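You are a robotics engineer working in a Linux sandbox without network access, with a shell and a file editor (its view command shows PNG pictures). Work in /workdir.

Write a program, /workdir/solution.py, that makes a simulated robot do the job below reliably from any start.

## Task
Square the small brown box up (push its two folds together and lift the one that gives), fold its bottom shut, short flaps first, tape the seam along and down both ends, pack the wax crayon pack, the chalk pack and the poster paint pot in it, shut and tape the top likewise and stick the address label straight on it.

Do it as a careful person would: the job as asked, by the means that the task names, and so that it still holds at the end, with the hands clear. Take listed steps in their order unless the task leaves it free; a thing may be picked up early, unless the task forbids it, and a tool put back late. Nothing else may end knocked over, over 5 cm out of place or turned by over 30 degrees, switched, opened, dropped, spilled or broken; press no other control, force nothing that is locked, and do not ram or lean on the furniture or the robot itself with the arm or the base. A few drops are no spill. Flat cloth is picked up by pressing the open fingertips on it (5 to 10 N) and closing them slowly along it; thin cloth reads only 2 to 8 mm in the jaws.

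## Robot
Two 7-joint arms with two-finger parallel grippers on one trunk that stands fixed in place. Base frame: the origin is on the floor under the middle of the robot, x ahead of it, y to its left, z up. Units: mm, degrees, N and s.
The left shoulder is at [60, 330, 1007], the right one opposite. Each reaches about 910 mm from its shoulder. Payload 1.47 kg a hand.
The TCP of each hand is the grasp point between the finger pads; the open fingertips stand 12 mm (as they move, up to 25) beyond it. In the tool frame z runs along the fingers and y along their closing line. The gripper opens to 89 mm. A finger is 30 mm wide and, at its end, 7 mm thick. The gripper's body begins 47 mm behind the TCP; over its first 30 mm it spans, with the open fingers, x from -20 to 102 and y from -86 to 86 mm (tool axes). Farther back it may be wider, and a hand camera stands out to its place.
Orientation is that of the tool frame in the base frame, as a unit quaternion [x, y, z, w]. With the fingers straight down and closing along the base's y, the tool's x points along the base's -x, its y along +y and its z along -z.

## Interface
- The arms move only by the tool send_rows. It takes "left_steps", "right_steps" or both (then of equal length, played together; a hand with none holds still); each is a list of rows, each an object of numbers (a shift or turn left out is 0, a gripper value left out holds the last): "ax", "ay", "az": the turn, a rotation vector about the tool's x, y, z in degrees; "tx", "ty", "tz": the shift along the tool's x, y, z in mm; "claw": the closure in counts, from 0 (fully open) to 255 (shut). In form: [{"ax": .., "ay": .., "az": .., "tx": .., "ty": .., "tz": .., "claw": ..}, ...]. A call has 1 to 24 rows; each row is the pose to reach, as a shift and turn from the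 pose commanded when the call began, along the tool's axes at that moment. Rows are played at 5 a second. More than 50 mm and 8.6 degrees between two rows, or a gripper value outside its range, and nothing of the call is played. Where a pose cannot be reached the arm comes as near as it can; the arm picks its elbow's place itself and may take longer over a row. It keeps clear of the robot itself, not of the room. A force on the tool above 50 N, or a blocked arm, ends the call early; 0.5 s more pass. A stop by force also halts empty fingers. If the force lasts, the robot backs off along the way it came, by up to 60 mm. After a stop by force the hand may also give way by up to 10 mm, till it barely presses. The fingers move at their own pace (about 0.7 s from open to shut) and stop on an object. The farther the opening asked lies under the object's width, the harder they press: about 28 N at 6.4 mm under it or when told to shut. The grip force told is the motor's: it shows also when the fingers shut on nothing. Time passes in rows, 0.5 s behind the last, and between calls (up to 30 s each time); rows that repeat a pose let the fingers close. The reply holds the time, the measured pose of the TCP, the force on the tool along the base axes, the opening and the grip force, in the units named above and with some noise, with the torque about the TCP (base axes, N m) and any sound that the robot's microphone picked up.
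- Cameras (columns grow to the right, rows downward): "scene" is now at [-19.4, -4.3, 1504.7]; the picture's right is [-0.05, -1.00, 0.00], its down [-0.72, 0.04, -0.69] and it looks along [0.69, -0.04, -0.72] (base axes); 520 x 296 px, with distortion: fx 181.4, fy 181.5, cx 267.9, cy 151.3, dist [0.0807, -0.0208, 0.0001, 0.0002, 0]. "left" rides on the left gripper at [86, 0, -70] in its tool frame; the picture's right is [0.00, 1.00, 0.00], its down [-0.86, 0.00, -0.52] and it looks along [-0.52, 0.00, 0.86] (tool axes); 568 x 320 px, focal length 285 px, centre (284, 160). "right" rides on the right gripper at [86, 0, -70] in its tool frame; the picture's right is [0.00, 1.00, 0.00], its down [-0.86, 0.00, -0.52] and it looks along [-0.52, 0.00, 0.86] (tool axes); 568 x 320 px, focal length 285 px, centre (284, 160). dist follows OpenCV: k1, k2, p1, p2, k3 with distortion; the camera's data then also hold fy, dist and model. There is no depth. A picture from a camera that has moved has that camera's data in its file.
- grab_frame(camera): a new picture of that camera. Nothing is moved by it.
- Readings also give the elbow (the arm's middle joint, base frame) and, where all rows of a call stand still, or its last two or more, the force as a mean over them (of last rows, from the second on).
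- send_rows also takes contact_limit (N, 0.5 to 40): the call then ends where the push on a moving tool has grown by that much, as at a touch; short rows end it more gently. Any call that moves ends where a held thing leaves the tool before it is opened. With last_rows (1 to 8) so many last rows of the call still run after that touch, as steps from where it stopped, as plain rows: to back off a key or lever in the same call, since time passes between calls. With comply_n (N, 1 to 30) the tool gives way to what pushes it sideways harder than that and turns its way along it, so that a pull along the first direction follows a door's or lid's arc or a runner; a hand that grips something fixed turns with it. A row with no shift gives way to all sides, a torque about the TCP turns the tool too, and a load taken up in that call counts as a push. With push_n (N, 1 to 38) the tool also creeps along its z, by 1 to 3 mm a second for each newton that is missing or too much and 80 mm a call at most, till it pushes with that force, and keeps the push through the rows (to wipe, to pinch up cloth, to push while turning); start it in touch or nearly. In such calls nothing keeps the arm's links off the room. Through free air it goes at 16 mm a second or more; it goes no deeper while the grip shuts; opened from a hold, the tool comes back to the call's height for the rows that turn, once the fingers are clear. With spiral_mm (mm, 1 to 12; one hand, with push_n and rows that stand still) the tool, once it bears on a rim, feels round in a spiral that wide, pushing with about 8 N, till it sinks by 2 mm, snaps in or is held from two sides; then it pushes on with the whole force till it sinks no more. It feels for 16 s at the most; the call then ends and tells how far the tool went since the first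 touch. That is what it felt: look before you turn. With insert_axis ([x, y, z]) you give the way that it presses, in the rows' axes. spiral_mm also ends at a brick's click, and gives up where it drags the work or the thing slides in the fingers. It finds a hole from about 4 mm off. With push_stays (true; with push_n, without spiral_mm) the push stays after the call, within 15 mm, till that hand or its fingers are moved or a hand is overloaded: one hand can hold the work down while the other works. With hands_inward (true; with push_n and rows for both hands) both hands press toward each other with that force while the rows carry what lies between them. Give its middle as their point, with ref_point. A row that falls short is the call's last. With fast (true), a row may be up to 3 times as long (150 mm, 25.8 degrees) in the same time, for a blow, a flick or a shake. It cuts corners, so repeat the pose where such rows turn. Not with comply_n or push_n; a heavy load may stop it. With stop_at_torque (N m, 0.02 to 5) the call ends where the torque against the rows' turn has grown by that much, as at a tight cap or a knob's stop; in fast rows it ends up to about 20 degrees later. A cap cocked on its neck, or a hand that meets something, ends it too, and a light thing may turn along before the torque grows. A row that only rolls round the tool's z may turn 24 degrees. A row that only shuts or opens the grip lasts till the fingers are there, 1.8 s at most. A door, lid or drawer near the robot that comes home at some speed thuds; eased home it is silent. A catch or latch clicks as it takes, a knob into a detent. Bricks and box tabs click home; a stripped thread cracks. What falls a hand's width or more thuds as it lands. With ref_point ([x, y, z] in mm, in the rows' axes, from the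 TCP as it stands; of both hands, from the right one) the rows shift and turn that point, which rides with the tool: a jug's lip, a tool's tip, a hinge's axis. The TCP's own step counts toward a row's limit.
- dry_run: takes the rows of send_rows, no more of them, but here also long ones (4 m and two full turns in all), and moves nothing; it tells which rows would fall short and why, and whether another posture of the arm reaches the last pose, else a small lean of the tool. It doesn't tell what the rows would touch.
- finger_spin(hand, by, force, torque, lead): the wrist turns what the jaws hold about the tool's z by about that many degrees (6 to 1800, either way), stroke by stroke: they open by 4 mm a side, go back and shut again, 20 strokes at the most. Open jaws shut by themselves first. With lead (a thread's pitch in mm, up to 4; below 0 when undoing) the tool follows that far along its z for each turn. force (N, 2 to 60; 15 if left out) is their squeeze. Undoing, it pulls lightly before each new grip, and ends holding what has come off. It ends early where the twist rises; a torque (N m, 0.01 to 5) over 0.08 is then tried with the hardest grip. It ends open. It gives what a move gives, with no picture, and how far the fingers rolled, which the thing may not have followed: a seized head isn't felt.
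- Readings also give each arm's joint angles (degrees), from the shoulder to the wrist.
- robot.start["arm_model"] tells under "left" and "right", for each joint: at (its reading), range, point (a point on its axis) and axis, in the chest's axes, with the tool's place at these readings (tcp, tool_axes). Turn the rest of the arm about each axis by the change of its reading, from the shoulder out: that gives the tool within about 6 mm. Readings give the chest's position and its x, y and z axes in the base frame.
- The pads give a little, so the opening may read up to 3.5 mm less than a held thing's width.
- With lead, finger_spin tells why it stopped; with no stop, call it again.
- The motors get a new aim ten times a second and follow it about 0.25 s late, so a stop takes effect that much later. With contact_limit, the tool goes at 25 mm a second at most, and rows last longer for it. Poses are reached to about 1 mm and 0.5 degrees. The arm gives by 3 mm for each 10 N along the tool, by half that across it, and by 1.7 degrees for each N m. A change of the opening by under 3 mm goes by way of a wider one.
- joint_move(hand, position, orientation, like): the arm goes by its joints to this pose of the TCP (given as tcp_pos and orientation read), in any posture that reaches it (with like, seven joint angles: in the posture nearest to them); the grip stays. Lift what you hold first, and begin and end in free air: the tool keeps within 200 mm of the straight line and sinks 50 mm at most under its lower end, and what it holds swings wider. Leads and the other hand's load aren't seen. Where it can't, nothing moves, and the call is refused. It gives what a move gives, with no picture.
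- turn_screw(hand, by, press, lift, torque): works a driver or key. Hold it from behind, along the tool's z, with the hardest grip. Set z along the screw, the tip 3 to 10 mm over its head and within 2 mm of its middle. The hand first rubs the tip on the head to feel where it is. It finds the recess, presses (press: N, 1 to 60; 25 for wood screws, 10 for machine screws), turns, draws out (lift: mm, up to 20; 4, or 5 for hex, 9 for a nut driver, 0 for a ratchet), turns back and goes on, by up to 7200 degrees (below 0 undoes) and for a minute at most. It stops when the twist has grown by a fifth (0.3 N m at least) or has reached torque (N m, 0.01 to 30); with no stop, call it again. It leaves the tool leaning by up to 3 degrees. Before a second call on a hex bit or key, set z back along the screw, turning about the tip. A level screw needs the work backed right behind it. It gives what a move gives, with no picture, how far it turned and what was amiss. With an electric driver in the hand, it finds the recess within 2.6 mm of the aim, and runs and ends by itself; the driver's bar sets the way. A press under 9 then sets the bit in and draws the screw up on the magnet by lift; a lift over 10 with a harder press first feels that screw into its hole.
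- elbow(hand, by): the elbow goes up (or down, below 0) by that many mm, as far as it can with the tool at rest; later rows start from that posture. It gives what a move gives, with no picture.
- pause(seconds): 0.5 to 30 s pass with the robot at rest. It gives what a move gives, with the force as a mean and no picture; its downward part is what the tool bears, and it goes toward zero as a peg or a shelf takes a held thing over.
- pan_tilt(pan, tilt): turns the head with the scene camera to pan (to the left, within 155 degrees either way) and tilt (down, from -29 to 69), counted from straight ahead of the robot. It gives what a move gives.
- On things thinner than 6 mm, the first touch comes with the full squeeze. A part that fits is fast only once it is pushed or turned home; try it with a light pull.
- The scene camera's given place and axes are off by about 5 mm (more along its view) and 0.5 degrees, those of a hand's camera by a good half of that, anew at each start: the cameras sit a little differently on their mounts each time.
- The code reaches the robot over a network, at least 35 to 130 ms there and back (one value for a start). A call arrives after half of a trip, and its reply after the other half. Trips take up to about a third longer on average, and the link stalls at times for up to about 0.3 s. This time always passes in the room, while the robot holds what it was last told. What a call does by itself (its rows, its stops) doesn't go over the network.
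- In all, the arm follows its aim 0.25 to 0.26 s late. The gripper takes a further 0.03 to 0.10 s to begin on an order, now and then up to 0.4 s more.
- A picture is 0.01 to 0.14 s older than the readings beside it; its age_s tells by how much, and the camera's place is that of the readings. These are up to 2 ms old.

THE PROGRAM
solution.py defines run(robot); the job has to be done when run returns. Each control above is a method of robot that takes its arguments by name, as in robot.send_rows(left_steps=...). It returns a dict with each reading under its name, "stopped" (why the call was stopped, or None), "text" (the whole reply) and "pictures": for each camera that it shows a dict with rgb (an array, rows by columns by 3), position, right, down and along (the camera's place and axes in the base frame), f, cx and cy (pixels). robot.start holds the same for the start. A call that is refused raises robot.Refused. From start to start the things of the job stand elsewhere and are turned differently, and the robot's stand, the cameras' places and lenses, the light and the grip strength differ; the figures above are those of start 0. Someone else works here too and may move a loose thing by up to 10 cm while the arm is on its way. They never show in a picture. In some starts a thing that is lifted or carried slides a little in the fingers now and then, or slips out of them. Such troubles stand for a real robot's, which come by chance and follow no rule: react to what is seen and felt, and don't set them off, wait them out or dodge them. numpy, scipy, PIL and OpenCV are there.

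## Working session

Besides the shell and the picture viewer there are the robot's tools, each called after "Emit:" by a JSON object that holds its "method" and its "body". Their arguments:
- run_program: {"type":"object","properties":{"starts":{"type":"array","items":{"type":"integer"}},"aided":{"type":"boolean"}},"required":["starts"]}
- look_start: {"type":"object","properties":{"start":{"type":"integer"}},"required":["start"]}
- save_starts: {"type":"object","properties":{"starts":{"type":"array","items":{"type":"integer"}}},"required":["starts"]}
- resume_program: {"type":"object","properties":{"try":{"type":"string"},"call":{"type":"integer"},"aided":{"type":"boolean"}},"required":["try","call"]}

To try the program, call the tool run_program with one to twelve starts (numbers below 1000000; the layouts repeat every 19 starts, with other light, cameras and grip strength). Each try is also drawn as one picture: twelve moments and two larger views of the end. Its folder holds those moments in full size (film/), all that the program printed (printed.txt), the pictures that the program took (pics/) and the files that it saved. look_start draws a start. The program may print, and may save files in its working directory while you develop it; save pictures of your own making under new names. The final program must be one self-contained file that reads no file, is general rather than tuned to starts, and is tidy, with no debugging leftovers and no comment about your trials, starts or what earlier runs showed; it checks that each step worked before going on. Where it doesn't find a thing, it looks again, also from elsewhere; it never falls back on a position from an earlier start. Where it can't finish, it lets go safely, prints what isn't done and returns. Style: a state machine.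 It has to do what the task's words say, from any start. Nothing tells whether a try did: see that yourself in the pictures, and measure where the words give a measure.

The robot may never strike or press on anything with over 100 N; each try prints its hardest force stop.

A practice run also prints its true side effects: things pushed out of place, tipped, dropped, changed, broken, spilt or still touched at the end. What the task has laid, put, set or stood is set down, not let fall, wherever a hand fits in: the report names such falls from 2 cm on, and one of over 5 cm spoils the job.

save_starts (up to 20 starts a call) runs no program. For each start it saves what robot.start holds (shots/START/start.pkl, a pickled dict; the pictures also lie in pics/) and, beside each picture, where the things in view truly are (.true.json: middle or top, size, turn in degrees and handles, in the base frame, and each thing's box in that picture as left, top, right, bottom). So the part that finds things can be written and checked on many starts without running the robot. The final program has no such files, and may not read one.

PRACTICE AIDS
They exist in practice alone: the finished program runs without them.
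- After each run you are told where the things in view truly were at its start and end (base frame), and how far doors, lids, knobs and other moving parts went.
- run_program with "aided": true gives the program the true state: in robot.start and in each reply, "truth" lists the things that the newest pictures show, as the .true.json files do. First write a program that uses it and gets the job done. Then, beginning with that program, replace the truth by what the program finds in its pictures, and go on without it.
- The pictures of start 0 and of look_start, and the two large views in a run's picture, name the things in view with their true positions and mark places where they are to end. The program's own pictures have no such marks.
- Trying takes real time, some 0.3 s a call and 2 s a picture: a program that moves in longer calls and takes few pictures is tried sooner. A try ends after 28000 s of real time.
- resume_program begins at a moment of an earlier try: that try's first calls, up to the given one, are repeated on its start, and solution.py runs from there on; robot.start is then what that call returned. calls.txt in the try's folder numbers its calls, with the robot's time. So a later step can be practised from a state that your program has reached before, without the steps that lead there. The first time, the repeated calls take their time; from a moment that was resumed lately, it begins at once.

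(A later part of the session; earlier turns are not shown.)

```bash
cd /workdir && sed -n 970,1420p solution.py
```

```text
# ---------------------------------------------------------------- the job

HOME = {"left": Pose(np.array([590.0, 330.0, 1060.0]), upright(0)),
        "right": Pose(np.array([480.0, -470.0, 1070.0]), upright(0))}
LEVEL = Pose(np.array([700.0, 330.0, 1000.0]), upright(0, 80))    # here the left wrist is bent upward
EDGEWISE = Pose(np.array([620.0, 170.0, 980.0]), frame(X, Y))
BY_THE_GUN = Pose(np.array([580.0, -470.0, 1060.0]), upright(-60))
PLAIN_POSTURE = (0, 0, 0, 90, 0, 90, 0)
WINGED_POSTURE = (-40, 14, 43, 89, -9, 81, 3)
PINCH_POSTURE = (45, 0, 0, 143, -100, 80, 52)
GUN_POSTURE = (15, 15, -40, 90, 10, 80, 40)
LABEL_POSTURE = (60, 39, -35, 136, 31, -70, 103)
WORK_X, WORK_Y, WORK_ANGLE = 625.0, (-255.0, -190.0), 53.0   # where both arms get at all of the box
GOODS = (CRAYONS, CHALK, POT)
GOODS_EXTENT = (220, 260)                                    # how far around a guess the goods are sought
STEPS = ("square the box up", "shut and tape the bottom", *(f"pack the {name}" for name in GOODS),
         "shut and tape the top", "stick the label on")
RECOVERY = {**dict.fromkeys(("take_gun", "aim_gun", "tape", "lay_gun", "mind_gun"), "mind_gun"),
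            **dict.fromkeys(("find_goods", "plan_anew", "drag", "fetch", "set_down", "pack", "mind_goods"), "mind_goods"),
            **dict.fromkeys(("take_label", "stick_label", "mind_label"), "mind_label"),
            "survey": "survey", "check_label": "give_up"}


class Job:
    """The state machine: each state does one step, checks it and names the next state.

    A state that meets with trouble is followed by its recovery state, by default find_box.
    """

    def __init__(self, arms, eyes):
        self.arms, self.eyes = arms, eyes
        self.state = "survey"
        self.visits, self.setbacks = Counter(), Counter()
        self.done = set()
        self.tube = self.box = self.mat = self.work_place = None
        self.gun = self.gun_home = self.gun_grasp = None
        self.sag = 0.0                  # how far the held gun's roller hangs aside
        self.taped = False              # whether the side of the box that is up has its tape
        self.things = {}                # what else stands on the table, by name
        self.plan = None                # for the good that is being moved
        self.missed = None              # the good that a close look last failed to find
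        self.stack = 0.0                # height of the packs in the box
        self.tint_areas = Counter()     # how much of each good's tint shows in the box
        self.skew = 0.0                 # of the fingers on the label

    def run(self):
        while self.state:
            patience = 8 if self.arms.carrying else 5       # a load is first put away in the proper way
            if max(self.setbacks.values(), default=0) >= patience or self.visits[self.state] >= 5 * patience:
                self.state = "give_up"
            self.visits[self.state] += 1
            try:
                self.state = getattr(self, self.state)()
            except Trouble as trouble:
                print(f"{self.state}: {trouble}")
                self.setbacks[self.state] += 1
                self.state = RECOVERY.get(self.state, "find_box")

    # ---- helpers

    def achieve(self, step):
        self.done.add(step)
        self.setbacks.clear()

    def look(self, *hands):
        return [self.eyes.view(self.arms, hand) for hand in hands]

    def seek(self, hand, views, guess, extent=(140, 140)):
        """Find a thing in the views or, failing that, with this hand's camera from other places."""
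        if views and (found := self.eyes.find(views, guess, extent)):
            return found
        start = self.arms.pose(hand)
        eye, angle = at_height(start.p + start.R @ CAMERA_PLACE, 1200), bearing(start.R[:, 1]) + 90
        for shift in (-20 * X, 100 * Y - 40 * X, -100 * Y - 40 * X):
            self.arms.go(hand, within_reach(hand, looking(eye + shift, guess.middle, angle)), gently=True)
            if found := self.eyes.find(self.look(hand), guess, np.add(extent, 40)):
                break
        need(found, f"the {guess.name} is nowhere to be seen")
        self.arms.go(hand, start, gently=True)
        return found

    def go_home(self, hand, by_way_of=()):
        """Take the hand to its rest, and undo the elbow's drift."""
        self.arms.go(hand, [*by_way_of, HOME[hand]])
        self.arms.swing(hand, HOME[hand], PLAIN_POSTURE)

    def withdraw(self, hand):
        """From wherever the hand is: set down what it holds, let go and go to its rest."""
        arms = self.arms
        if hand in arms.carrying:
            arms.go(hand, arms.pose(hand).at_height(TABLE + 15), touch=4)
        arms.grip(hand, min(arms.opening(hand) + 12, FULL_OPENING))
        if arms.pose(hand).p[2] < 1040:
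            eased = arms.pose(hand).shifted(np.clip(1.5 * arms.force(hand), -30, 30) + 2 * Z)
            way = (eased, eased.backed(65), eased.backed(65).at_height(1090))
            arms.go(hand, [within_reach(hand, pose, -10) for pose in way], step=20)
        arms.swing(hand, HOME[hand], PLAIN_POSTURE)

    def overview(self):
        """A view of the table's right half from above, and two of its left half."""
        self.arms.move(left=looking([595, 60, 1200], [595, 60, 0], 0), right=looking([660, -400, 1230], [660, -400, 0], 0),
                       openings=dict.fromkeys(HANDS, FULL_OPENING), gently=True)
        views = self.look("right", "left")
        self.arms.go("left", looking([680, 170, 1200], [780, 140, TABLE], 0), gently=True)
        return views + self.look("left")

    def box_view(self, hand):
        box = self.box
        if hand == "left":
            return looking(box.point(260, 0, 230), box.point(20, 0, -40), box.angle - 90)
        return looking(box.point(0, -200, 280), box.point(0, 0, -50), box.angle - 180)

    def observe_box(self, *hands):
        """Take these hands to their views of the box, and measure it anew."""
        self.arms.move(**{hand: self.box_view(hand) for hand in hands}, gently=True,
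                       openings=dict.fromkeys(hands, FULL_OPENING))
        self.box = self.seek(hands[-1], self.look(*hands), self.box)
        return self.box

    def surroundings(self, but=None):
        things = [thing for name, thing in self.things.items() if name != but]
        return Surroundings(things + self.gun.blocks() + (self.box.blocks() if self.box else []), self.mat.foot[0] - 180)

    # ---- squaring up

    def survey(self):
        """Look the table over; views of the flat box from several sides calibrate the hand cameras."""
        arms, eyes = self.arms, self.eyes
        for hand in ("right", "left"):
            arms.swing(hand, HOME[hand], PLAIN_POSTURE)
        views = overview = self.overview()
        self.go_home("left")
        tube = self.seek("right", overview[:1], Tube(np.array([690, -80, TABLE + 2]), 0), (90, 180))
        for hand, sides in (("right", ((75, 0), (-75, 0))), ("left", ((-70, 270), (80, 270)))):
            for angle, aside in sides:
                view = looking(tube.middle + [-50, aside, 420], tube.middle + aside / 4 * Y, angle)
                arms.go(hand, [arms.pose(hand)._replace(R=upright(0, 20)), within_reach(hand, view)], gently=True)
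                views = views + self.look(hand)
            self.go_home(hand)
        mat = eyes.best_fit(overview, Thing(MAT, at_height(tube.middle, TABLE), 0, SIZES[MAT]), (80, 80))[1]
        self.mat, self.tube = eyes.fit(views, [mat, tube], calibrate=True)

        beside_mat = Gun(np.array([860, self.mat.foot[1] - 330, TABLE + 29]), 15)
        self.gun = self.gun_home = self.seek("right", overview[:1], beside_mat, (150, 120))
        for name in (*GOODS, LABEL):
            guess = Thing(name, np.array([730, 130, TABLE + (name == LABEL) * SIZES[FEEDER][2]]), 0, SIZES[name])
            self.things[name] = self.seek("left", overview, guess, GOODS_EXTENT)
        label = self.things[LABEL]
        self.things[FEEDER] = Thing(FEEDER, at_height(label.foot, TABLE), label.angle, SIZES[FEEDER])

        best = np.array([max(WORK_X, self.mat.foot[0] - 75), np.clip(self.mat.foot[1] + 28, *WORK_Y), self.mat.top[2]])
        goods = np.vstack([self.things[name].points() for name in GOODS])
        self.work_place = max((best - shift * Y for shift in range(0, 31, 5)),
                              key=lambda place: min(20, Box(place, WORK_ANGLE, False).blocks()[0].distance(goods)))
        return "face_box"

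    def fold_fingers(self, angle):
        """Both hands' poses, facing this heading, on the mat just outside the flat box's folds."""
        tube = self.tube
        axes, away = turn(Z, angle), heading(tube.angle)
        spare = abs(sin(angle - tube.angle)) * tube.right
        lefts = [touching(tube.fold - 15 * tube.right - 14 * spare + shift * away,
                          axes @ turn(Y, -pitch) @ turn(X, -10) @ upright(0), -Z)
                 for pitch in (28, 34, 40, 46) for shift in (5, -15, 25)]
        rights = [touching(tube.fold + 402 * tube.right + 8 * spare + shift * away,
                           axes @ turn(Y, -pitch) @ turn(X, 2) @ upright(-90), -Z)
                  for pitch in (0, 8, 16, 24) for shift in (-8, -25, 12)]
        return [max(poses, key=lambda pose: min(self.surroundings().room(pose, 0), 12, EASY_SPAN + 12 - span(hand, pose.shifted(60 * Z))))
                for hand, poses in zip(HANDS, (lefts, rights))]

    def face_box(self):
        """Hold a hand over each fold of the flat box, and see whether it lies well for squaring up."""
        arms = self.arms
        left, right = self.fold_fingers(np.clip(self.tube.angle, -15, 6))
        arms.move(left=within_reach("left", left.shifted(150 * Z)), gently=True,
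                  right=within_reach("right", right.shifted(170 * Z)), openings=dict.fromkeys(HANDS, FULL_OPENING))
        was, self.tube = self.tube, self.seek("right", self.look("right", "left"), self.tube)
        if norm(self.tube.fold - was.fold) > 25:
            return "face_box"
        roomy = min(self.surroundings().room(pose, 0) for pose in self.fold_fingers(self.tube.angle)) > 5
        return "square_up" if -15 < self.tube.angle < 6 and (roomy or self.visits["straighten"]) else "straighten"

    def meet_folds(self, angle):
        """Stand a finger beside each fold of the flat box, and bring both up to it."""
        arms, tube = self.arms, self.tube
        left, right = self.fold_fingers(angle)
        left, right = left.shifted(1.5 * Z), right.shifted(6.5 * Z)
        arms.move(left=[within_reach("left", left.shifted(110 * Z)), left.shifted(65 * Z)],
                  right=[within_reach("right", right.shifted(110 * Z)), right.shifted(65 * Z)],
                  openings=dict.fromkeys(HANDS, 0))
        need(not arms.move(left=left, right=right, touch=4), "a finger did not get down beside the box")
        left, right = left.shifted(12 * tube.right), right.shifted(-13 * tube.right)
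        arms.move(left=left, right=right, step=6)
        return left, right

    def straighten(self):
        """Turn the flat box, between two fingers, to lie straight in the mat's middle."""
        arms, tube, goal = self.arms, self.tube, Tube(self.mat.top - 15 * X + 187 * heading(87), -3.0)
        left, right = self.meet_folds(goal.angle)

        def carried(pose, squeeze):
            offset = pose.backed(-finger_length(0)).p - tube.middle
            return [fingertips_at(tube.middle + share * (goal.middle - tube.middle) + turn(Z, share * (goal.angle - tube.angle))
                                  @ (offset + share * squeeze * tube.right), pose.R) for share in np.linspace(0, 1, 9)]

        skew = abs(sin(goal.angle - tube.angle))
        arms.move(left=carried(left, 14 * skew), right=carried(right.shifted(-14 * tube.right), -8 * skew), step=10, loaded=True)
        apart = {"left": -12 * goal.right, "right": 14 * goal.right}
        arms.move(**{hand: [arms.pose(hand).shifted(apart[hand] + up * Z) for up in (1, 60)] for hand in HANDS}, step=20)
        self.tube = goal
        return "face_box"

    def square_up(self):
        """Push the two folds of the flat box together and lift the right one, which gives."""
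        arms = self.arms
        left, right = self.meet_folds(self.tube.angle)
        tube = self.tube

        def lifted(angle, squeeze, higher=0):
            return right.shifted((150 * sin(angle) + higher) * Z - (150 * (1 - cos(angle)) + squeeze) * tube.right)

        arms.move(left=left.shifted(-2.5 * Z), right=right)     # any higher, and the fold would lock
        arms.go("right", lifted(0, 26), step=8, loaded=True)
        push = arms.force("right") @ tube.right
        need(push > 6, "the folds slipped from the fingers")
        firm = np.clip(26 * (28 + 3 * self.setbacks["square_up"]) / push, 35, 70)
        arms.go("right", lifted(0, firm), step=5, loaded=True)
        arms.go("right", lifted(12, firm), step=3, loaded=True)
        arc = [lifted(20, 0.75 * firm, -3), lifted(30, 0.55 * firm, -3), lifted(45, 24, -4)]
        if arms.go("right", arc, step=8, loaded=True, touch=13) or arms.force("right") @ tube.right > 15:
            arms.go("right", [lifted(30, 24), lifted(0, 20), lifted(0, -8)], step=6, loaded=True)
            raise Trouble("the fold did not give")
        for stages, seconds in (([(60, 24, -5), (76, 24, -5)], 8), ([(62, 9, 3), (50, -5, 5), (40, -22, 5)], 4)):
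            arms.go("right", [lifted(*stage) for stage in stages], step=10, loaded=True)
            arms.rest(seconds)
        arms.move(left=left.shifted(-10 * tube.right + 50 * Z), step=20,
                  right=arms.pose("right").shifted(20 * tube.right + 80 * Z))
        arms.move(left=[arms.pose("left").backed(130), HOME["left"]], openings=dict.fromkeys(HANDS, FULL_OPENING),
                  right=[arms.pose("right").at_height(1000),
                         view_from_above("right", tube.middle - 30 * tube.right, 450, tube.angle)], gently=True)
        self.tube = self.seek("right", self.look("right"), replace(tube, opened=44.0))
        need(self.tube.opened > 25, "the box stayed flat")
        return "stand_up"

    @staticmethod
    def tube_section(opened):
        """The corners of the box's section and the pinch of its upper flap, from its left fold."""
        wall = np.array([0, -150 * cos(opened), 150 * sin(opened)])
        corners = np.array([0 * Y, -224 * Y, wall, wall - 224 * Y])
        R = np.column_stack([-Y, -Z, X]) @ turn(Y, 30) @ turn(Z, 180)
        return corners, Pose(wall + [10 - TUBE / 2, -70, CARD / 2], R)

    def stand_up(self):
        """Bend the box past square so that it stays open, and stand it with its bottom up."""
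        arms, tube = self.arms, self.tube

        def holding(fold, axes, opened):
            pinch = self.tube_section(opened)[1]
            return Pose(fold + axes @ pinch.p, axes @ pinch.R)

        start = tube.fold + CARD * Z
        pinch = holding(start, turn(Z, tube.angle), tube.opened)
        arms.go("right", HOME["right"])
        arms.swing("right", Pose(np.array([520.0, -220.0, 1020.0]), self.tube_section(0)[1].R), PINCH_POSTURE)
        arms.go("right", pinch.backed(70), 46, gently=True)
        arms.go("right", pinch, step=20)
        arms.take("right", "flap", CARD)
        fold = np.array([660, tube.middle[1] + 40, start[2] + 1])
        arms.go("right", [holding(start + share * (fold - start) + 2 * Z,
                                  turn(Z, tube.angle * (1 - share)) @ turn(X, -64 * share), tube.opened)
                          for share in np.linspace(0, 1, 9)[1:]], step=20, swing=5)
        bends = [holding(fold - 2 * Z, turn(X, -roll), opened)
                 for opened, roll in ((60, 58), (79, 48), (100, 37), (118, 27), (133, 18))]
        arms.go("right", bends, step=12, swing=5, loaded=True)
        arms.rest(25)                   # the creases take a set only in time
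        arms.go("right", bends[3:0:-1], step=12, swing=5, loaded=True)

        corners = self.tube_section(79)[0]
        middle = corners.mean(axis=0)
        corners = np.vstack([corners + TUBE / 2 * X, corners - TUBE / 2 * X]) - middle
        start = fold + turn(X, -48) @ middle

        def carried(share, height):
            axes = turn(Z, WORK_ANGLE * share) @ turn(Y, 90 * share) @ turn(X, -48 * (1 - share))
            z = self.work_place[2] + height - (corners @ axes.T)[:, 2].min()
            return holding(at_height(start + share * (self.work_place - start), z) - axes @ middle, axes, 79)

        arms.go("right", [carried(share, 30) for share in np.linspace(0, 1, 11)] + [carried(1, 12)], step=20, swing=5)
        need(arms.go("right", carried(1, -10), touch=3), "the box did not come to stand")
        arms.grip("right", 40)
        arms.go("right", arms.pose("right").backed(65), step=20)
        aside = np.array([440.0, -560.0, 1080.0])
        arms.go("right", [arms.pose("right").shifted(40 * Z - 40 * X), arms.pose("right")._replace(p=aside)])
        arms.swing("right", Pose(aside, upright(-90)), PLAIN_POSTURE)
        self.box = Box(self.work_place, WORK_ANGLE, bottom_up=True, shear=-11.0)
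        self.achieve("square the box up")
        return "fold_short_flaps"

    # ---- folding

    def ready_left_arm(self):
        """With the elbow out and low, the wrist does not lock straight at the box's near end."""
        self.go_home("left")
        self.arms.swing("left", HOME["left"], WINGED_POSTURE)
        self.arms.lower_elbow("left", 1190)

    def fold_short_flaps(self):
        """Push both short flaps in at once; the open right hand then holds both down."""
        arms = self.arms
        self.ready_left_arm()
        box = self.observe_box(*HANDS)

        def pushing(flap, folded, radius, offset, lean):
            stage = replace(box, shear=box.shear * np.clip(1 - folded / 50, 0, 1))
            point, _, into = stage.on_flap(flap, max(folded, box.flaps[flap] - 16), radius, offset)
            return touching(point, box.leaning(lean, 0, -box.along if flap == "near" else -box.across), into)

        # The two pushes are offset so that they square the box too.
        left = [pushing("near", folded, radius, -20, 62) for folded, radius in
                ((-90, 56), (10, 56), (30, 56), (50, 55), (70, 54), (85, 52), (102, 50))]
        right = [reachable("right", (pushing("far", folded, radius, 5, lean) for lean in range(least, 30, 2)))
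                 for folded, radius, least in
                 ((-90, 56, 8), (10, 56, 8), (30, 57, 4), (50, 58, 0), (70, 59, 0), (83, 60, 0), (92, 60, 0))]
        arms.move(left=left[0].backed(45), right=within_reach("right", right[0].shifted(55 * Z)),
                  openings=dict.fromkeys(HANDS, 0))
        arms.move(left=left[0], right=[right[0].shifted(25 * Z), right[0]], step=20)
        need(not arms.move(left=left[1:], right=right[1:], step=8, touch=20), "a short flap jammed")
        need(min(arms.force(hand)[2] for hand in HANDS) > 0.5, "a short flap slipped from the finger")
        left, right = pushing("near", 102, 50, 15, 62), pushing("far", 92, 60, -36, 0)
        arms.move(left=left, right=right, step=8, loaded=True)
        R, openings = right.R, np.linspace(0, FULL_OPENING, 9)[1:]
        arms.go("right", [fingertips_at(box.point(-52 * (1 - opening / FULL_OPENING), -36, -6), R, opening)
                          for opening in openings], openings, step=20, loaded=True)
        hold = arms.aim["right"]
        arms.go("left", left.backed(60).shifted(20 * Z), step=15)
        arms.go("right", [hold.shifted(-18 * Z), hold.shifted(-7 * Z)], step=6, loaded=True)
        self.box = replace(box, shear=0.0, flaps={**box.flaps, "far": 97.0, "near": 97.0})
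        box = self.observe_box("left")
        need(min(box.flaps["far"], box.flaps["near"]) > 80, "a short flap sprang up")
        return "fold_long_flaps"

    def fold_long_flaps(self):
        """The left hand rolls one long flap over the short ones, the right one folds the other."""
        arms, box = self.arms, self.box

        def rolling(folded, lift=0.0):
            point, out, into = box.on_flap("left", folded, 58, HALF_LENGTH - 16)
            return Pose(point + (CARD / 2 - lift) * into, frame(-box.along * cos(20) - out * sin(20), out))

        def straddling(folded, inward=22.0):
            point = box.on_flap("right", folded, 55)[0]
            return fingertips_at(point + inward * box.across, upright(box.angle - 90), 44)

        pinch = rolling(box.flaps["left"])
        arms.go("left", pinch.backed(70), 45)
        arms.go("left", pinch, step=25)
        need(1.5 < arms.grip("left", 0) < 7, "the fingers missed the long flap")
        arms.go("left", [rolling(folded) for folded in (15, 30, 45, 60, 75)], step=8, loaded=True)

        start = box.flaps["right"]
        arms.shift("right", 110 * Z - 10 * box.across, step=20)
        arms.go("right", straddling(start, 0).shifted(55 * Z), 44)
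        arms.go("right", straddling(start, 0), step=15)
        need(not arms.go("right", [straddling(folded) for folded in (start, 15, 30, 45, 60, 73)], step=8, touch=20),
             "a long flap jammed")
        arms.go("left", rolling(75, 3), 10, loaded=True)
        arms.go("left", rolling(75, 3).backed(60), step=10, loaded=True)
        arms.go("right", straddling(89), step=5, loaded=True)
        return "hold_flaps"

    def shut_again(self):
        """Push down folded flaps that have sprung up."""
        self.ready_left_arm()
        box = self.observe_box(*HANDS)
        pose = fingertips_at(box.point(-10), upright(box.angle - 90), 74)
        self.arms.go("right", pose.shifted(110 * Z), 74)
        need(not self.arms.go("right", pose.shifted(5 * Z), touch=30), "a flap jammed")
        return "hold_flaps"

    def hold_flaps(self):
        """The left hand takes the shut flaps over from the right one."""
        arms, box = self.arms, self.box
        arms.press("right", 10)
        hold = fingertips_at(box.point(82, 0, 12), box.leaning(55, 0, -box.along), 50)
        arms.go("left", [hold.shifted(40 * Z + 40 * box.along), hold.shifted(25 * Z)], 50)
        arms.go("left", hold.shifted(3 * Z), step=10)
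        arms.press("left", 20)
        arms.shift("right", 60 * Z, step=20)
        self.box = box.folded(90, 90)
        return "check_flaps"

    def check_flaps(self):
        """See that the box is held shut, and where it stands."""
        box = self.observe_box("right")
        need(self.arms.force("left")[2] > 8, "the left hand does not hold the flaps")
        need(self.arms.pose("left").p[2] < box.point()[2] + 35, "the flaps do not lie flat")
        return "take_gun"

    # ---- taping

    def gun_on_box(self, along, up, tilt):
        """The hand's pose for the roller's middle over the seam, the gun tilted forward."""
        box = self.box
        ahead = -Z * cos(tilt) - box.along * sin(tilt)
        axes = np.column_stack([ahead, np.cross(ahead, box.across), -box.across])
        return Pose(box.point(along, -self.sag, up) + axes @ self.gun_grasp.p, axes @ self.gun_grasp.R)

    def gun_raising(self):
        """The hand's way from the lying gun to the gun on edge in free air beside the box.

        Lifted flat, the gun would sag in the fingers; so it is set on edge right over the table.
        """
        gun, grasp = self.gun, self.gun_grasp
        edge = Gun(np.array([730, self.box.foot[1] - 350, gun.roller[2]]), -15)
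        way = [Gun(gun.roller + share * (edge.roller - gun.roller), gun.angle + share * (edge.angle - gun.angle))
               .hand(grasp, 3, 55 * share) for share in np.linspace(0, 1, 7)]
        return [within_reach("right", pose) for pose in way + [edge.hand(grasp, 40, 65), edge.hand(grasp, 250, 70)]]

    def gun_seat(self):
        """Where the hand's camera sees the red parts of the held gun."""
        red, green, blue = cv2.split(cv2.blur(np.float32(self.arms.picture("right")["rgb"]), (3, 3)))
        return red - green > 2 * np.abs(green - blue) + 15

    def take_gun(self):
        """Take the tape gun by the front of its handle; if it lies too far off for that, draw it near."""
        arms = self.arms
        if arms.pose("right").p[2] > 900:
            arms.go("right", BY_THE_GUN, FULL_OPENING)
            arms.swing("right", BY_THE_GUN, GUN_POSTURE)
        arms.go("right", view_from_above("right", self.gun.point(-130, 30), 320, self.gun.angle), FULL_OPENING, gently=True)
        for final in (False, True):
            self.gun = self.seek("right", self.look("right"), self.gun)
            tilt = max(gun.tilt_needed() for gun in (self.gun, self.gun_home)[:1 + self.taped])
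            self.gun_grasp = Gun.grasp(tilt)
            grasp = self.gun.hand(self.gun_grasp)
            if not final:
                arms.go("right", within_reach("right", grasp.backed(110)), gently=True)
        arms.go("right", grasp.backed(45), 44)
        need(not arms.go("right", grasp, touch=10), "the fingers came down on the gun")
        arms.take("right", "gun's handle", 23.5)
        if self.taped or tilt != WORKING_TILT:
            return "lay_gun"
        seat = self.gun_seat()
        arms.go("right", self.gun_raising(), step=20, swing=4)
        need((seat ^ self.gun_seat()).sum() < 0.15 * seat.sum(), "the gun slid in the fingers")
        return "aim_gun"

    def aim_gun(self):
        """Show the roller to the left camera; the edge of the tape on it tells how far the gun sags."""
```

```bash
cd /workdir && sed -n 1420,1877p solution.py
```

```text
        """Show the roller to the left camera; the edge of the tape on it tells how far the gun sags."""
        box, strip, self.sag = self.box, np.arange(0.0, 49.0), 0.0
        self.arms.go("right", [self.gun_on_box(0, 80, 10), self.gun_on_box(0, 26, -5)], step=25, swing=6, gently=True)
        for _ in range(3):
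            self.arms.go("right", self.gun_on_box(0, 26, -5))
            view, = self.look("left")
            tints = view.tint_at("brown", [box.point(8, across, 34) for across in strip])
            drops = tints[:-4] - np.maximum(tints[4:], 0)
            sag = strip[2 + drops.argmax()] - TAPE_WIDTH / 2
            need(drops.max() > 0.4 and abs(self.sag + sag) < 30, "the roller is not over the seam")
            self.sag += sag
            if abs(sag) < 4:
                break
        return "tape"

    def roller_place(self):
        """Where the roller is, along the seam and over the box's upper face."""
        pose = self.arms.pose("right")
        offset = pose.p - pose.R @ self.gun_grasp.R.T @ self.gun_grasp.p - self.box.point()
        return offset @ self.box.along, offset[2]

    def tape(self):
        """Run the tape up the far end, along the seam and down the near end, and cut it.

        The fingers bear little torque, so the gun always points about the way that it presses.
        """
        arms, at, box = self.arms, self.gun_on_box, self.box
        end, low = HALF_LENGTH + CARD / 2 + ROLLER, -52 if box.bottom_up else -43
        lean = next((lean for lean in range(-60, -30) if span("right", at(-137, low, lean)) < EASY_SPAN + 8), -30)
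        arms.go("right", [at(-30, 45, -5), at(-150, 50, -25), at(-137, 10, lean)], step=25, swing=6, gently=True)
        need(not arms.go("right", at(-137, low, lean), touch=4), "the gun did not get down the far end")
        need(arms.go("right", at(-112, low, lean), touch=2, step=2), "the roller did not meet the box")
        self.gun_grasp = self.gun_grasp.shifted((end + self.roller_place()[0]) / sin(-lean) * X)
        arms.heard.clear()
        arms.go("right", [at(6.5 - end, low, lean)] * 4 + [at(8 - end, 0, lean)], step=3, loaded=True)
        arms.go("right", [at(-end - 4, 3, lean), at(-end, 16, -35), at(-108, 19, -5)], step=5, loaded=True)
        need(arms.go("right", at(-108, -2, -5), touch=2.5, step=2), "the roller did not meet the seam")
        self.gun_grasp = self.gun_grasp.shifted((ROLLER - self.roller_place()[1]) * X)
        arms.go("right", [at(-108, ROLLER, -5)] * 4 + [at(0, ROLLER, -5)], step=6, push=-7 * Z)
        need("rip" in arms.heard, "the tape did not take on the box")

        hold = touching(box.point(25, 58), box.leaning(35, 30, heading(box.angle - 56)), -Z)
        arms.shift("left", 30 * Z, step=15)
        arms.go("left", [hold.shifted(45 * Z + 70 * box.along + 20 * box.across), hold.shifted(25 * Z)], 0)
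        arms.go("left", hold.shifted(4 * Z), step=10)
        arms.press("left", 20)

        arms.go("right", [at(40, ROLLER, 10), at(70, ROLLER, 20), at(112, ROLLER, 28)], step=6, push=-7 * Z)
        arms.go("right", [at(end - 6, 20, 50), at(end + 6, 8, 75), at(end + 7, -6, 85)], step=5)
        need(arms.go("right", at(end - 14, -6, 85), touch=2, step=2), "the roller did not meet the near end")
        end = self.roller_place()[0]
        arms.go("right", [at(end - 6, -6, 85)] * 6 + [at(end - 6, -56, 85)], step=3, loaded=True)
        arms.heard.clear()
        arms.go("right", at(end + 1, -56, 85), loaded=True)
        for tilt in (55, 48, 44, 40, 36, 32, 28):
            blade = 26.1 * cos(tilt) - 11.3 * sin(tilt)
            arms.go("right", at(end - 2 + max(0, blade - ROLLER), -56, tilt), step=8, swing=3, loaded=True)
            if "snap" in arms.heard:
                break
        arms.go("right", at(152, -56, tilt), step=6, loaded=True)
        arms.go("right", [at(165, 40, 30), at(0, 80, 10)], step=20)
        need("snap" in arms.heard, "the tape was not cut")
        arms.shift("left", 50 * Z + 10 * box.across, step=15)
        self.taped = True
        return "lay_gun"

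    def lay_gun(self):
        """Lay the gun in its place or, if that takes another grasp, as near to it as this one reaches."""
        arms, grasp = self.arms, self.gun_grasp
        spot = self.gun_home.hand(grasp if self.taped else Gun.grasp(WORKING_TILT)).backed(45)
        self.gun = replace(self.gun_home, roller=self.gun_home.roller + within_reach("right", spot, 4).p - spot.p)
        aloft = arms.pose("right").p[2] > 900
        if aloft:
            arms.go("right", self.gun_raising()[::-1], step=20, swing=4)
        else:
            arms.go("right", [arms.pose("right").shifted(4 * Z), self.gun.hand(grasp, 4)], step=10, swing=3)
        need(arms.go("right", self.gun.hand(grasp, -14), touch=6), "the gun did not come to rest")
        arms.grip("right", 44)
        arms.go("right", [arms.pose("right").backed(45), within_reach("right", arms.pose("right").backed(90))])
        astray = norm(self.gun.roller - self.gun_home.roller) > 30
        if astray and not self.box.bottom_up if self.taped else not aloft:
            return "take_gun"
        arms.go("right", BY_THE_GUN)
        return "check_tape" if self.taped else "check_flaps"

    def check_tape(self):
        """See that the tape runs along the seam and down both ends."""
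        box = self.observe_box(*HANDS)
        self.arms.go("right", reachable("right", (looking(box.point(along, -190, 130), box.point(-70, 0, -30), box.angle - 160)
                                                  for along in range(-260, -150, 10))), gently=True)
        near, far = self.look(*HANDS)
        self.arms.go("right", self.box_view("right"))
        self.go_home("left")

        def covered(view, along, up):
            seam, beside = (np.nanmedian(view.tint_at("brown", [box.point(along, across, up) for across in strip]))
                            for strip in ((-8, -4, 0, 4, 8), (-55, -45, 45, 55)))
            return seam - beside > 0.4

        end = HALF_LENGTH + CARD / 2
        self.taped = covered(far, -end, -28) and covered(near, end, -28) and all(covered(near, along, 0) for along in (-90, 0, 90))
        need(self.taped, "the tape does not run all the way")
        self.achieve("shut and tape the " + ("bottom" if box.bottom_up else "top"))
        return "turn_over" if box.bottom_up else "take_label"

    def turn_over(self):
        """Pinch one of the flaps that the box stands on, and turn the box onto its bottom."""
        arms, box = self.arms, self.box
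        goal = Box(self.work_place, WORK_ANGLE, bottom_up=False)

        def turned(angle):
            share = np.clip((angle - 30) / 120, 0, 1)
            R = turn(Z, share * (goal.angle - box.angle)) @ turn(box.along, angle)
            middle = box.foot + share * (goal.foot - box.foot) + (90 + 45 * np.sqrt(abs(sin(angle)))) * Z
            return Pose(middle + R @ (100 * box.along - HALF_WIDTH * box.across - 71 * Z), R @ frame(-box.along, Z))

        def clear_of(pose):
            return Pose(pose.backed(80).p + 110 * Z, turn(box.across, 25) @ pose.R)

        pinch = turned(0)
        hold = fingertips_at(box.point(-10), upright(box.angle - 180), FULL_OPENING)
        aside = Pose(np.array([540.0, 40.0, 1000.0]), upright(-35, 80))
        arms.go("left", [LEVEL, aside, clear_of(pinch)], 26)
        arms.go("right", [hold.shifted(60 * Z), hold.shifted(3 * Z)], step=25)
        arms.press("right", 22)
        sway = (4.5, 7, 2, 9, 4.5)[self.setbacks["turn_over"]]      # the short flap gives way only between upright long ones
        arms.go("right", arms.aim["right"].shifted(-sway * box.across), loaded=True)
        arms.go("left", [pinch.backed(55), pinch.backed(42)], step=25)
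        need(not arms.go("left", pinch, step=4, touch=7.5), "the fingers did not get round the flap")
        arms.take("left", "flap", CARD)
        arms.shift("right", 30 * Z, step=20)
        arms.go("right", Pose(HOME["right"].p + [60, -40, 0], upright(-80)))
        arms.go("left", [turned(angle) for angle in (2, 6, *range(15, 166, 15), 172)], step=15)
        arms.go("left", turned(180).shifted(12 * Z), step=8)
        need(arms.go("left", turned(180).shifted(-14 * Z), touch=6), "the box did not come to stand")
        steady = Pose(arms.pose("left").p - 140 * goal.along, goal.leaning(10, 0, -goal.along))
        arms.go("right", [within_reach("right", steady.shifted(110 * Z)), steady.backed(55), steady], 34, step=25)
        need(1.5 < arms.grip("right", 0) < 7, "the fingers missed the flap")
        arms.grip("left", 12)
        arms.go("left", arms.pose("left").backed(55), step=10)
        arms.grip("right", 24)
        arms.go("right", arms.pose("right").backed(60), step=15)
        self.go_home("left", [clear_of(turned(180)), Pose(aside.p + [20, 80, 30], aside.R @ turn(Z, -90)), LEVEL])
        self.box, self.taped = replace(goal, flaps={**goal.flaps, "near": 17.0}), False
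        self.observe_box("right")
        return "spread_flaps"

    def spread_flaps(self):
        """Open the hand inside the box, which bends the long flaps out of its way."""
        arms, box = self.arms, self.box

        def inside(up):
            return Pose(box.point(15, 0, up), upright(box.angle - 90))

        arms.go("right", inside(130), 20)
        need(not arms.go("right", inside(-25), touch=5), "the hand did not get into the box")
        for opening, up in ((55, -29), (68, -35), (80, -41), (FULL_OPENING, -47)):
            arms.go("right", inside(up), opening, loaded=True)
        arms.grip("right", 20)
        arms.go("right", inside(140))
        return "find_goods"

    # ---- packing

    def route(self, hand, start, goal):
        """A way high enough over all things, on which the hand turns by way of straight ahead."""
        twists, middle = [twist(hand, pose) for pose in (start, goal)], (start.p + goal.p) / 2
        middle = Pose(middle, upright(bearing(middle - SHOULDERS[hand]) + np.mean(twists)))
        way = [start, middle, goal] if abs(twists[0] - twists[1]) > 70 else [start, goal]
        track = np.linspace(at_height(start.p, TABLE + 50), at_height(goal.p, TABLE + 50), 12)
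        height = TABLE + (260 if self.box.blocks()[0].distance(track) < 110 else 150)
        return [within_reach(hand, pose) for pose in [pose.at_height(max(height, pose.p[2])) for pose in way] + [goal]]

    def travel(self, hand, goal):
        self.arms.go(hand, self.route(hand, self.arms.pose(hand), goal), step=35, gently=True)

    def feasible(self, plan):
        start, end = (plan.pose_at(spot) for spot in (plan.good, plan.spot))
        way = self.route(plan.hand, self.arms.pose(plan.hand), start.backed(110)) + [start]
        if plan.state == "fetch":
            way += self.route(plan.hand, start.backed(110), end.backed(110))
        return self.arms.can_go(plan.hand, way + [end])

    def is_inside(self, name):
        """Whether a look down into the box shows clearly more of the good's tint than the last one."""
        box, before = self.box, self.tint_areas[name]
        self.travel("right", view_from_above("right", box.foot, 420, box.angle - 90))
        view, = self.look("right")
        floor = [box.point(along, across, -50) for along in range(-96, 97, 4) for across in range(-64, 65, 4)]
        for good in GOODS:
            tints = view.tint_at(TINTS[good], floor)
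            self.tint_areas[good] = 16 * int(np.sum(tints > np.nanmedian(tints) + (3 if good == POT else 0.5)))
        return self.tint_areas[name] > before + 500

    def spot_good(self, overview, name):
        """The good as the overview shows it on the table, or None; one of the views may have it hidden."""
        right, near, far = overview
        for views in ([near, far], [near], [far], [right]):
            good = self.eyes.find(views, self.things[name], GOODS_EXTENT)
            if good and min(thing.distance(good.top[None]) for thing in (self.box.blocks()[0], self.things[FEEDER])) > 10:
                return good
        return None

    def find_goods(self):
        """See whether the good last moved is in the box, find the others and plan for the next."""
        if self.plan and self.plan.hand == "right" and self.is_inside(self.plan.good.name):
            good = self.things.pop(self.plan.good.name)
            self.achieve(f"pack the {good.name}")
            self.stack += good.size[2] * (good.name != POT)
        self.plan = None
        self.observe_box("right")
        names = [name for name in GOODS if name in self.things]
        if not names:
            return "fold_short_flaps"
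        for hand in HANDS:
            self.go_home(hand)
        views = self.overview()
        goods = ([good for name in names if (good := self.spot_good(views, name))]
                 or [self.seek("left", [], self.things[names[0]], GOODS_EXTENT)])
        self.things.update({good.name: good for good in goods})
        return self.plan_for(goods)

    def plan_for(self, goods):
        """Choose which of these goods to move next, and how; tell the state that does it."""
        self.arms.go("left", HOME["left"].shifted(90 * Y))
        plans = (plan for margin in (14, 6, None) for good in goods
                 for plan in self.surroundings(but=good.name).plans(good, margin))
        self.plan = next(filter(self.feasible, plans), None)
        need(self.plan, "no hand gets at the goods")
        return self.plan.state

    def lies_as_planned(self, within):
        """Look closely at the good, fit the plan to what is seen, and tell whether little has changed.

        If this view fails twice on a good that a new overview has shown in the same place, the overview holds.
        """
        plan, was = self.plan, self.plan.good
        good = self.eyes.find(self.look(plan.hand), was, (30, 30))
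        if not good:
            good, before, self.missed = was, self.missed, was
            need(before and norm(before.foot - was.foot) < 8, f"the {was.name} is no longer where it was")
        self.things[good.name], self.plan = good, plan._replace(good=good, grasp=plan.pose_at(good))
        return good.size == was.size and norm(good.foot - was.foot) < within and abs(good.angle - was.angle) < 15

    def plan_anew(self):
        """Take the hand away, and plan for the good as the close look showed it."""
        self.withdraw(self.plan.hand)
        self.arms.grip(self.plan.hand, FULL_OPENING)
        return self.plan_for([self.plan.good])

    def drag(self):
        """Draw a good that no hand can grasp into the open, with a fingertip on it."""
        arms, hand = self.arms, self.plan.hand
        arms.grip(hand, 0)
        self.travel(hand, self.plan.grasp.backed(110))
        if not self.lies_as_planned(25):
            return "plan_anew"
        _, good, _, tip, spot = self.plan
        need(not arms.go(hand, tip.shifted(6 * Z), touch=4), f"the finger did not get down to the {good.name}")
        need(arms.go(hand, tip.shifted(-16 * Z), touch=2, step=2), f"the finger missed the {good.name}")
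        arms.shift(hand, spot.foot - good.foot, step=4, push=-3 * Z)
        arms.shift(hand, 15 * Z, step=10)
        self.things[good.name] = spot
        self.withdraw(hand)
        return "find_goods"

    def fetch(self):
        """Take the good up, looking twice on the way down whether it is still in its place.

        Of a lying pot, the second look would show only its end.
        """
        arms, hand = self.arms, self.plan.hand
        self.travel(hand, self.plan.grasp.backed(110))
        for within, back in [(25, 45)] if self.plan.good.lying else [(25, 55), (8, 45)]:
            as_planned, good, grasp = self.lies_as_planned(within), self.plan.good, self.plan.grasp
            if not as_planned or self.surroundings(but=good.name).room(grasp, good.size[1] + 20) < 1:
                return "plan_anew"
            arms.go(hand, grasp.backed(back), good.size[1] + 20)
        need(not arms.go(hand, grasp, touch=6), f"the fingers came down on the {good.name}")
        arms.take(hand, good.name, good.size[1])
        arms.go(hand, [grasp.shifted(5 * Z), within_reach(hand, grasp.backed(110))], step=20)
        return "pack" if hand == "right" else "set_down"

    def set_down(self):
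        """Set the good down on the table: for the right hand to take, or back where it was."""
        arms, (_, good, hand, _, spot) = self.arms, self.plan
        pose = self.plan.pose_at(spot)
        self.travel(hand, pose.backed(110))
        arms.go(hand, pose.backed(70), step=25)
        need(arms.go(hand, [pose.shifted(10 * Z), pose.shifted(-22 * Z)], touch=3), f"the {good.name} did not come to rest")
        if arms.pose(hand).p[2] > pose.p[2] + 18 and spot is not good:
            arms.go(hand, pose.backed(80), step=15)
            self.plan = self.plan._replace(spot=good)
            raise Trouble(f"the {good.name} came down on something")
        arms.grip(hand, good.size[1] + 16)
        self.things[good.name] = spot
        arms.go(hand, pose.backed(50), step=20)
        self.withdraw(hand)
        return "find_goods"

    def pack(self):
        """Set the good down in the box: the packs on each other, the pot beside them."""
        arms, box, good = self.arms, self.box, self.plan.good
        held = self.plan.grasp.p[2] - good.foot[2]
        if good.name == POT:
            R, base, way = upright(box.angle + 60), 0, [(-40, 150), (-47, 60), (-47, 0)]
        else:
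            R, base, way = upright(box.angle - 60), self.stack, [(-5, 150), (-5, 63), (8, 28), (20, -2)]
        poses = [Pose(box.point(along, 0, up), R) for along, up in way]
        rest = poses[-1].at_height(box.foot[2] + FLOOR + base + held)
        self.travel("right", poses[0])
        arms.go("right", poses[1:] + [rest.shifted(-(10 + base) * Z)], touch=4)
        height = arms.pose("right").p[2]
        if height - held + good.size[2] > box.point()[2] - 6:
            arms.go("right", [pose for pose in poses[:0:-1] if pose.p[2] > height] + poses[:1], step=15)
            raise Trouble(f"the {good.name} did not go down into the box")
        arms.grip("right", good.size[1] + 5)
        arms.shift("right", (good.size[2] - held + 32) * Z, step=15)
        arms.grip("right", 20)
        arms.go("right", poses[::-1], step=25)
        arms.grip("right", FULL_OPENING)
        return "find_goods"

    # ---- the label

    @staticmethod
    def edgewise(point, angle, dip, skew):
        """Fingers one over the other on a sheet that runs along the heading and dips, skew to it."""
        return Pose(point, turn(Z, angle) @ turn(Y, dip) @ turn(Z, skew) @ frame(X, Y))

    def take_label(self):
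        """Pinch the label's overhanging end and lift it off the feeder."""
        arms, label = self.arms, self.things[LABEL]
        arms.go("left", view_from_above("left", label.foot, 260, label.angle), gently=True)
        label = self.seek("left", self.look("left"), label)
        self.go_home("left")
        end = label.foot - 82 * heading(label.angle)

        self.skew = next((skew for skew in range(0, -40, -5) if norm(
            self.edgewise(end, label.angle, 15, skew).backed(255).p - SHOULDERS["left"]) < 580), -40)

        def near(back, up, dip):
            return self.edgewise(end - back * heading(label.angle) + up * Z, label.angle, dip, self.skew)

        arms.go("left", [LEVEL, EDGEWISE])
        arms.swing("left", EDGEWISE, LABEL_POSTURE)
        arms.go("left", [near(70, 150, 0), near(60, 55, 0), near(31, 17, 15)], 20)
        need(not arms.go("left", near(8, 4, 15), touch=8), "the fingers met the feeder")
        arms.grip("left", 0)
        arms.go("left", [near(3, 40, 15), near(-8, 70, 15), near(-5, 110, 10)], step=10)
        arms.go("left", near(60, 190, 0), step=15)
        arms.go("right", looking(self.box.point(0, -150, 330), label.foot, self.box.angle - 180), gently=True)
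        need(self.eyes.support(self.look("right"), label) < 0.6, "the label stayed on the feeder")
        return "stick_label"

    def stick_label(self):
        """Lay the label along one long flap, from its free end on, and press it down."""
        arms = self.arms
        box = self.observe_box("right")
        way = [self.edgewise(box.point(along, 39, up), box.angle - 90, dip, self.skew) for along, up, dip in
               ((60, 140, 0), (60, 100, 0), (68, 70, 5), (78, 45, 12), (86, 25, 20), (88, 20, 25))]
        arms.move(left=way[0], right=looking(box.point(0, -200, 130), box.point(0, 39, 30), box.angle - 180),
                  step=20, gently=True)
        arms.go("left", way[1:], step=6)

        def press(along):
            pose = fingertips_at(box.point(along, 38), upright(box.angle - 180), 70)
            arms.go("right", pose.shifted(45 * Z), 70)
            arms.go("right", pose.shifted(4 * Z), step=15)
            arms.press("right", 12, rows=6)

        press(-20)
        arms.go("left", way[-1].shifted(4 * Z), 10)
        arms.go("left", way[-1].shifted(4 * Z + 60 * box.along), step=5)
        arms.go("left", way[-1].shifted(60 * Z + 120 * box.along), step=20)
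        for along in (35, -38):
            arms.shift("right", 25 * Z, step=20)
            press(along)
        arms.shift("right", 60 * Z, step=20)
        arms.go("left", EDGEWISE)
        return "check_label"

    def check_label(self):
        """See that the label lies straight on the box."""
        box = self.observe_box("right")
        label = self.eyes.find(self.look("right"), Thing(LABEL, box.point(0, 39), box.angle + 90, SIZES[LABEL]), (60, 60))
        self.go_home("right")
        if not label:
            return "mind_label"
        need(abs(wrap(label.angle - box.angle, 90)) < 6, "the label is askew")
        return None

    # ---- after a mishap

    def find_box(self):
        """Clear the hands, see what shape the box is in, and go on from there."""
        box, tube = self.box, self.tube
        for hand in ("right", "left"):
            self.withdraw(hand)
        views = self.overview()[:1]
        self.arms.go("left", looking([540, 130, 1150], (box or tube).middle + 80 * Z, -75), gently=True)
        views += self.look("left")
        if not box:
            guesses = [("face_box", replace(tube, opened=2.0)), ("stand_up", replace(tube, opened=44.0)),
                       ("stand_up", replace(tube, opened=72.0)), ("fold_short_flaps", Box(self.work_place, WORK_ANGLE, True, -11.0))]
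        elif self.taped:
            guesses = [("check_tape", box)] + [("spread_flaps", Box(self.work_place, WORK_ANGLE, False))] * box.bottom_up
        else:
            guesses = [("fold_short_flaps" if box.bottom_up else "spread_flaps", box.folded(20, 0)),
                       ("shut_again", box.folded(70, 48)), ("shut_again", box.folded(90, 90))]
        fits = [(*self.eyes.best_fit(views, guess, (160, 160)), state) for state, guess in guesses]
        support, fit, state = max(fits, key=lambda fit: fit[0])
        need(support > 0.58, "the box is in no shape to go on with")
        if isinstance(fit, Tube):
            self.tube = fit
        else:
            self.box, self.taped = fit, state == "check_tape"
        self.go_home("left")
        return state

    def mind_gun(self):
        """Lay the gun down if it is still held; else look for it under the hand."""
        arms, pose = self.arms, self.arms.pose("right")
        if "right" in arms.carrying:
            if self.box.blocks()[1].distance(pose.p[None]) < 180:
                along, up = self.roller_place()
                pose = pose.shifted(10 * np.sign(along) * self.box.along)
                arms.go("right", [pose, pose.shifted(max(0, 60 - up) * Z), self.gun_on_box(0, 80, 10)], step=15)
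            return "lay_gun"
        if pose.p[2] > TABLE + 60 and arms.opening("right") < 10:
            self.gun = Gun(at_height(pose.p, TABLE + 29) + 178 * heading(-15), -15)
        self.withdraw("right")
        return "take_gun"

    def mind_goods(self):
        """Set down a good that is still held, and look the goods over anew."""
        if self.arms.carrying:
            return "set_down"
        for hand in ("right", "left"):
            self.withdraw(hand)
        self.arms.grip("right", FULL_OPENING)
        return "find_goods"

    def mind_label(self):
        for hand in ("right", "left"):
            self.withdraw(hand)
        return "take_label"

    def give_up(self):
        for hand in ("right", "left"):
            with contextlib.suppress(Trouble):
                self.withdraw(hand)
        print("Not done:", "; ".join(step for step in STEPS if step not in self.done))
        return None


def run(robot):
    Job(Arms(robot), Eyes()).run()
```

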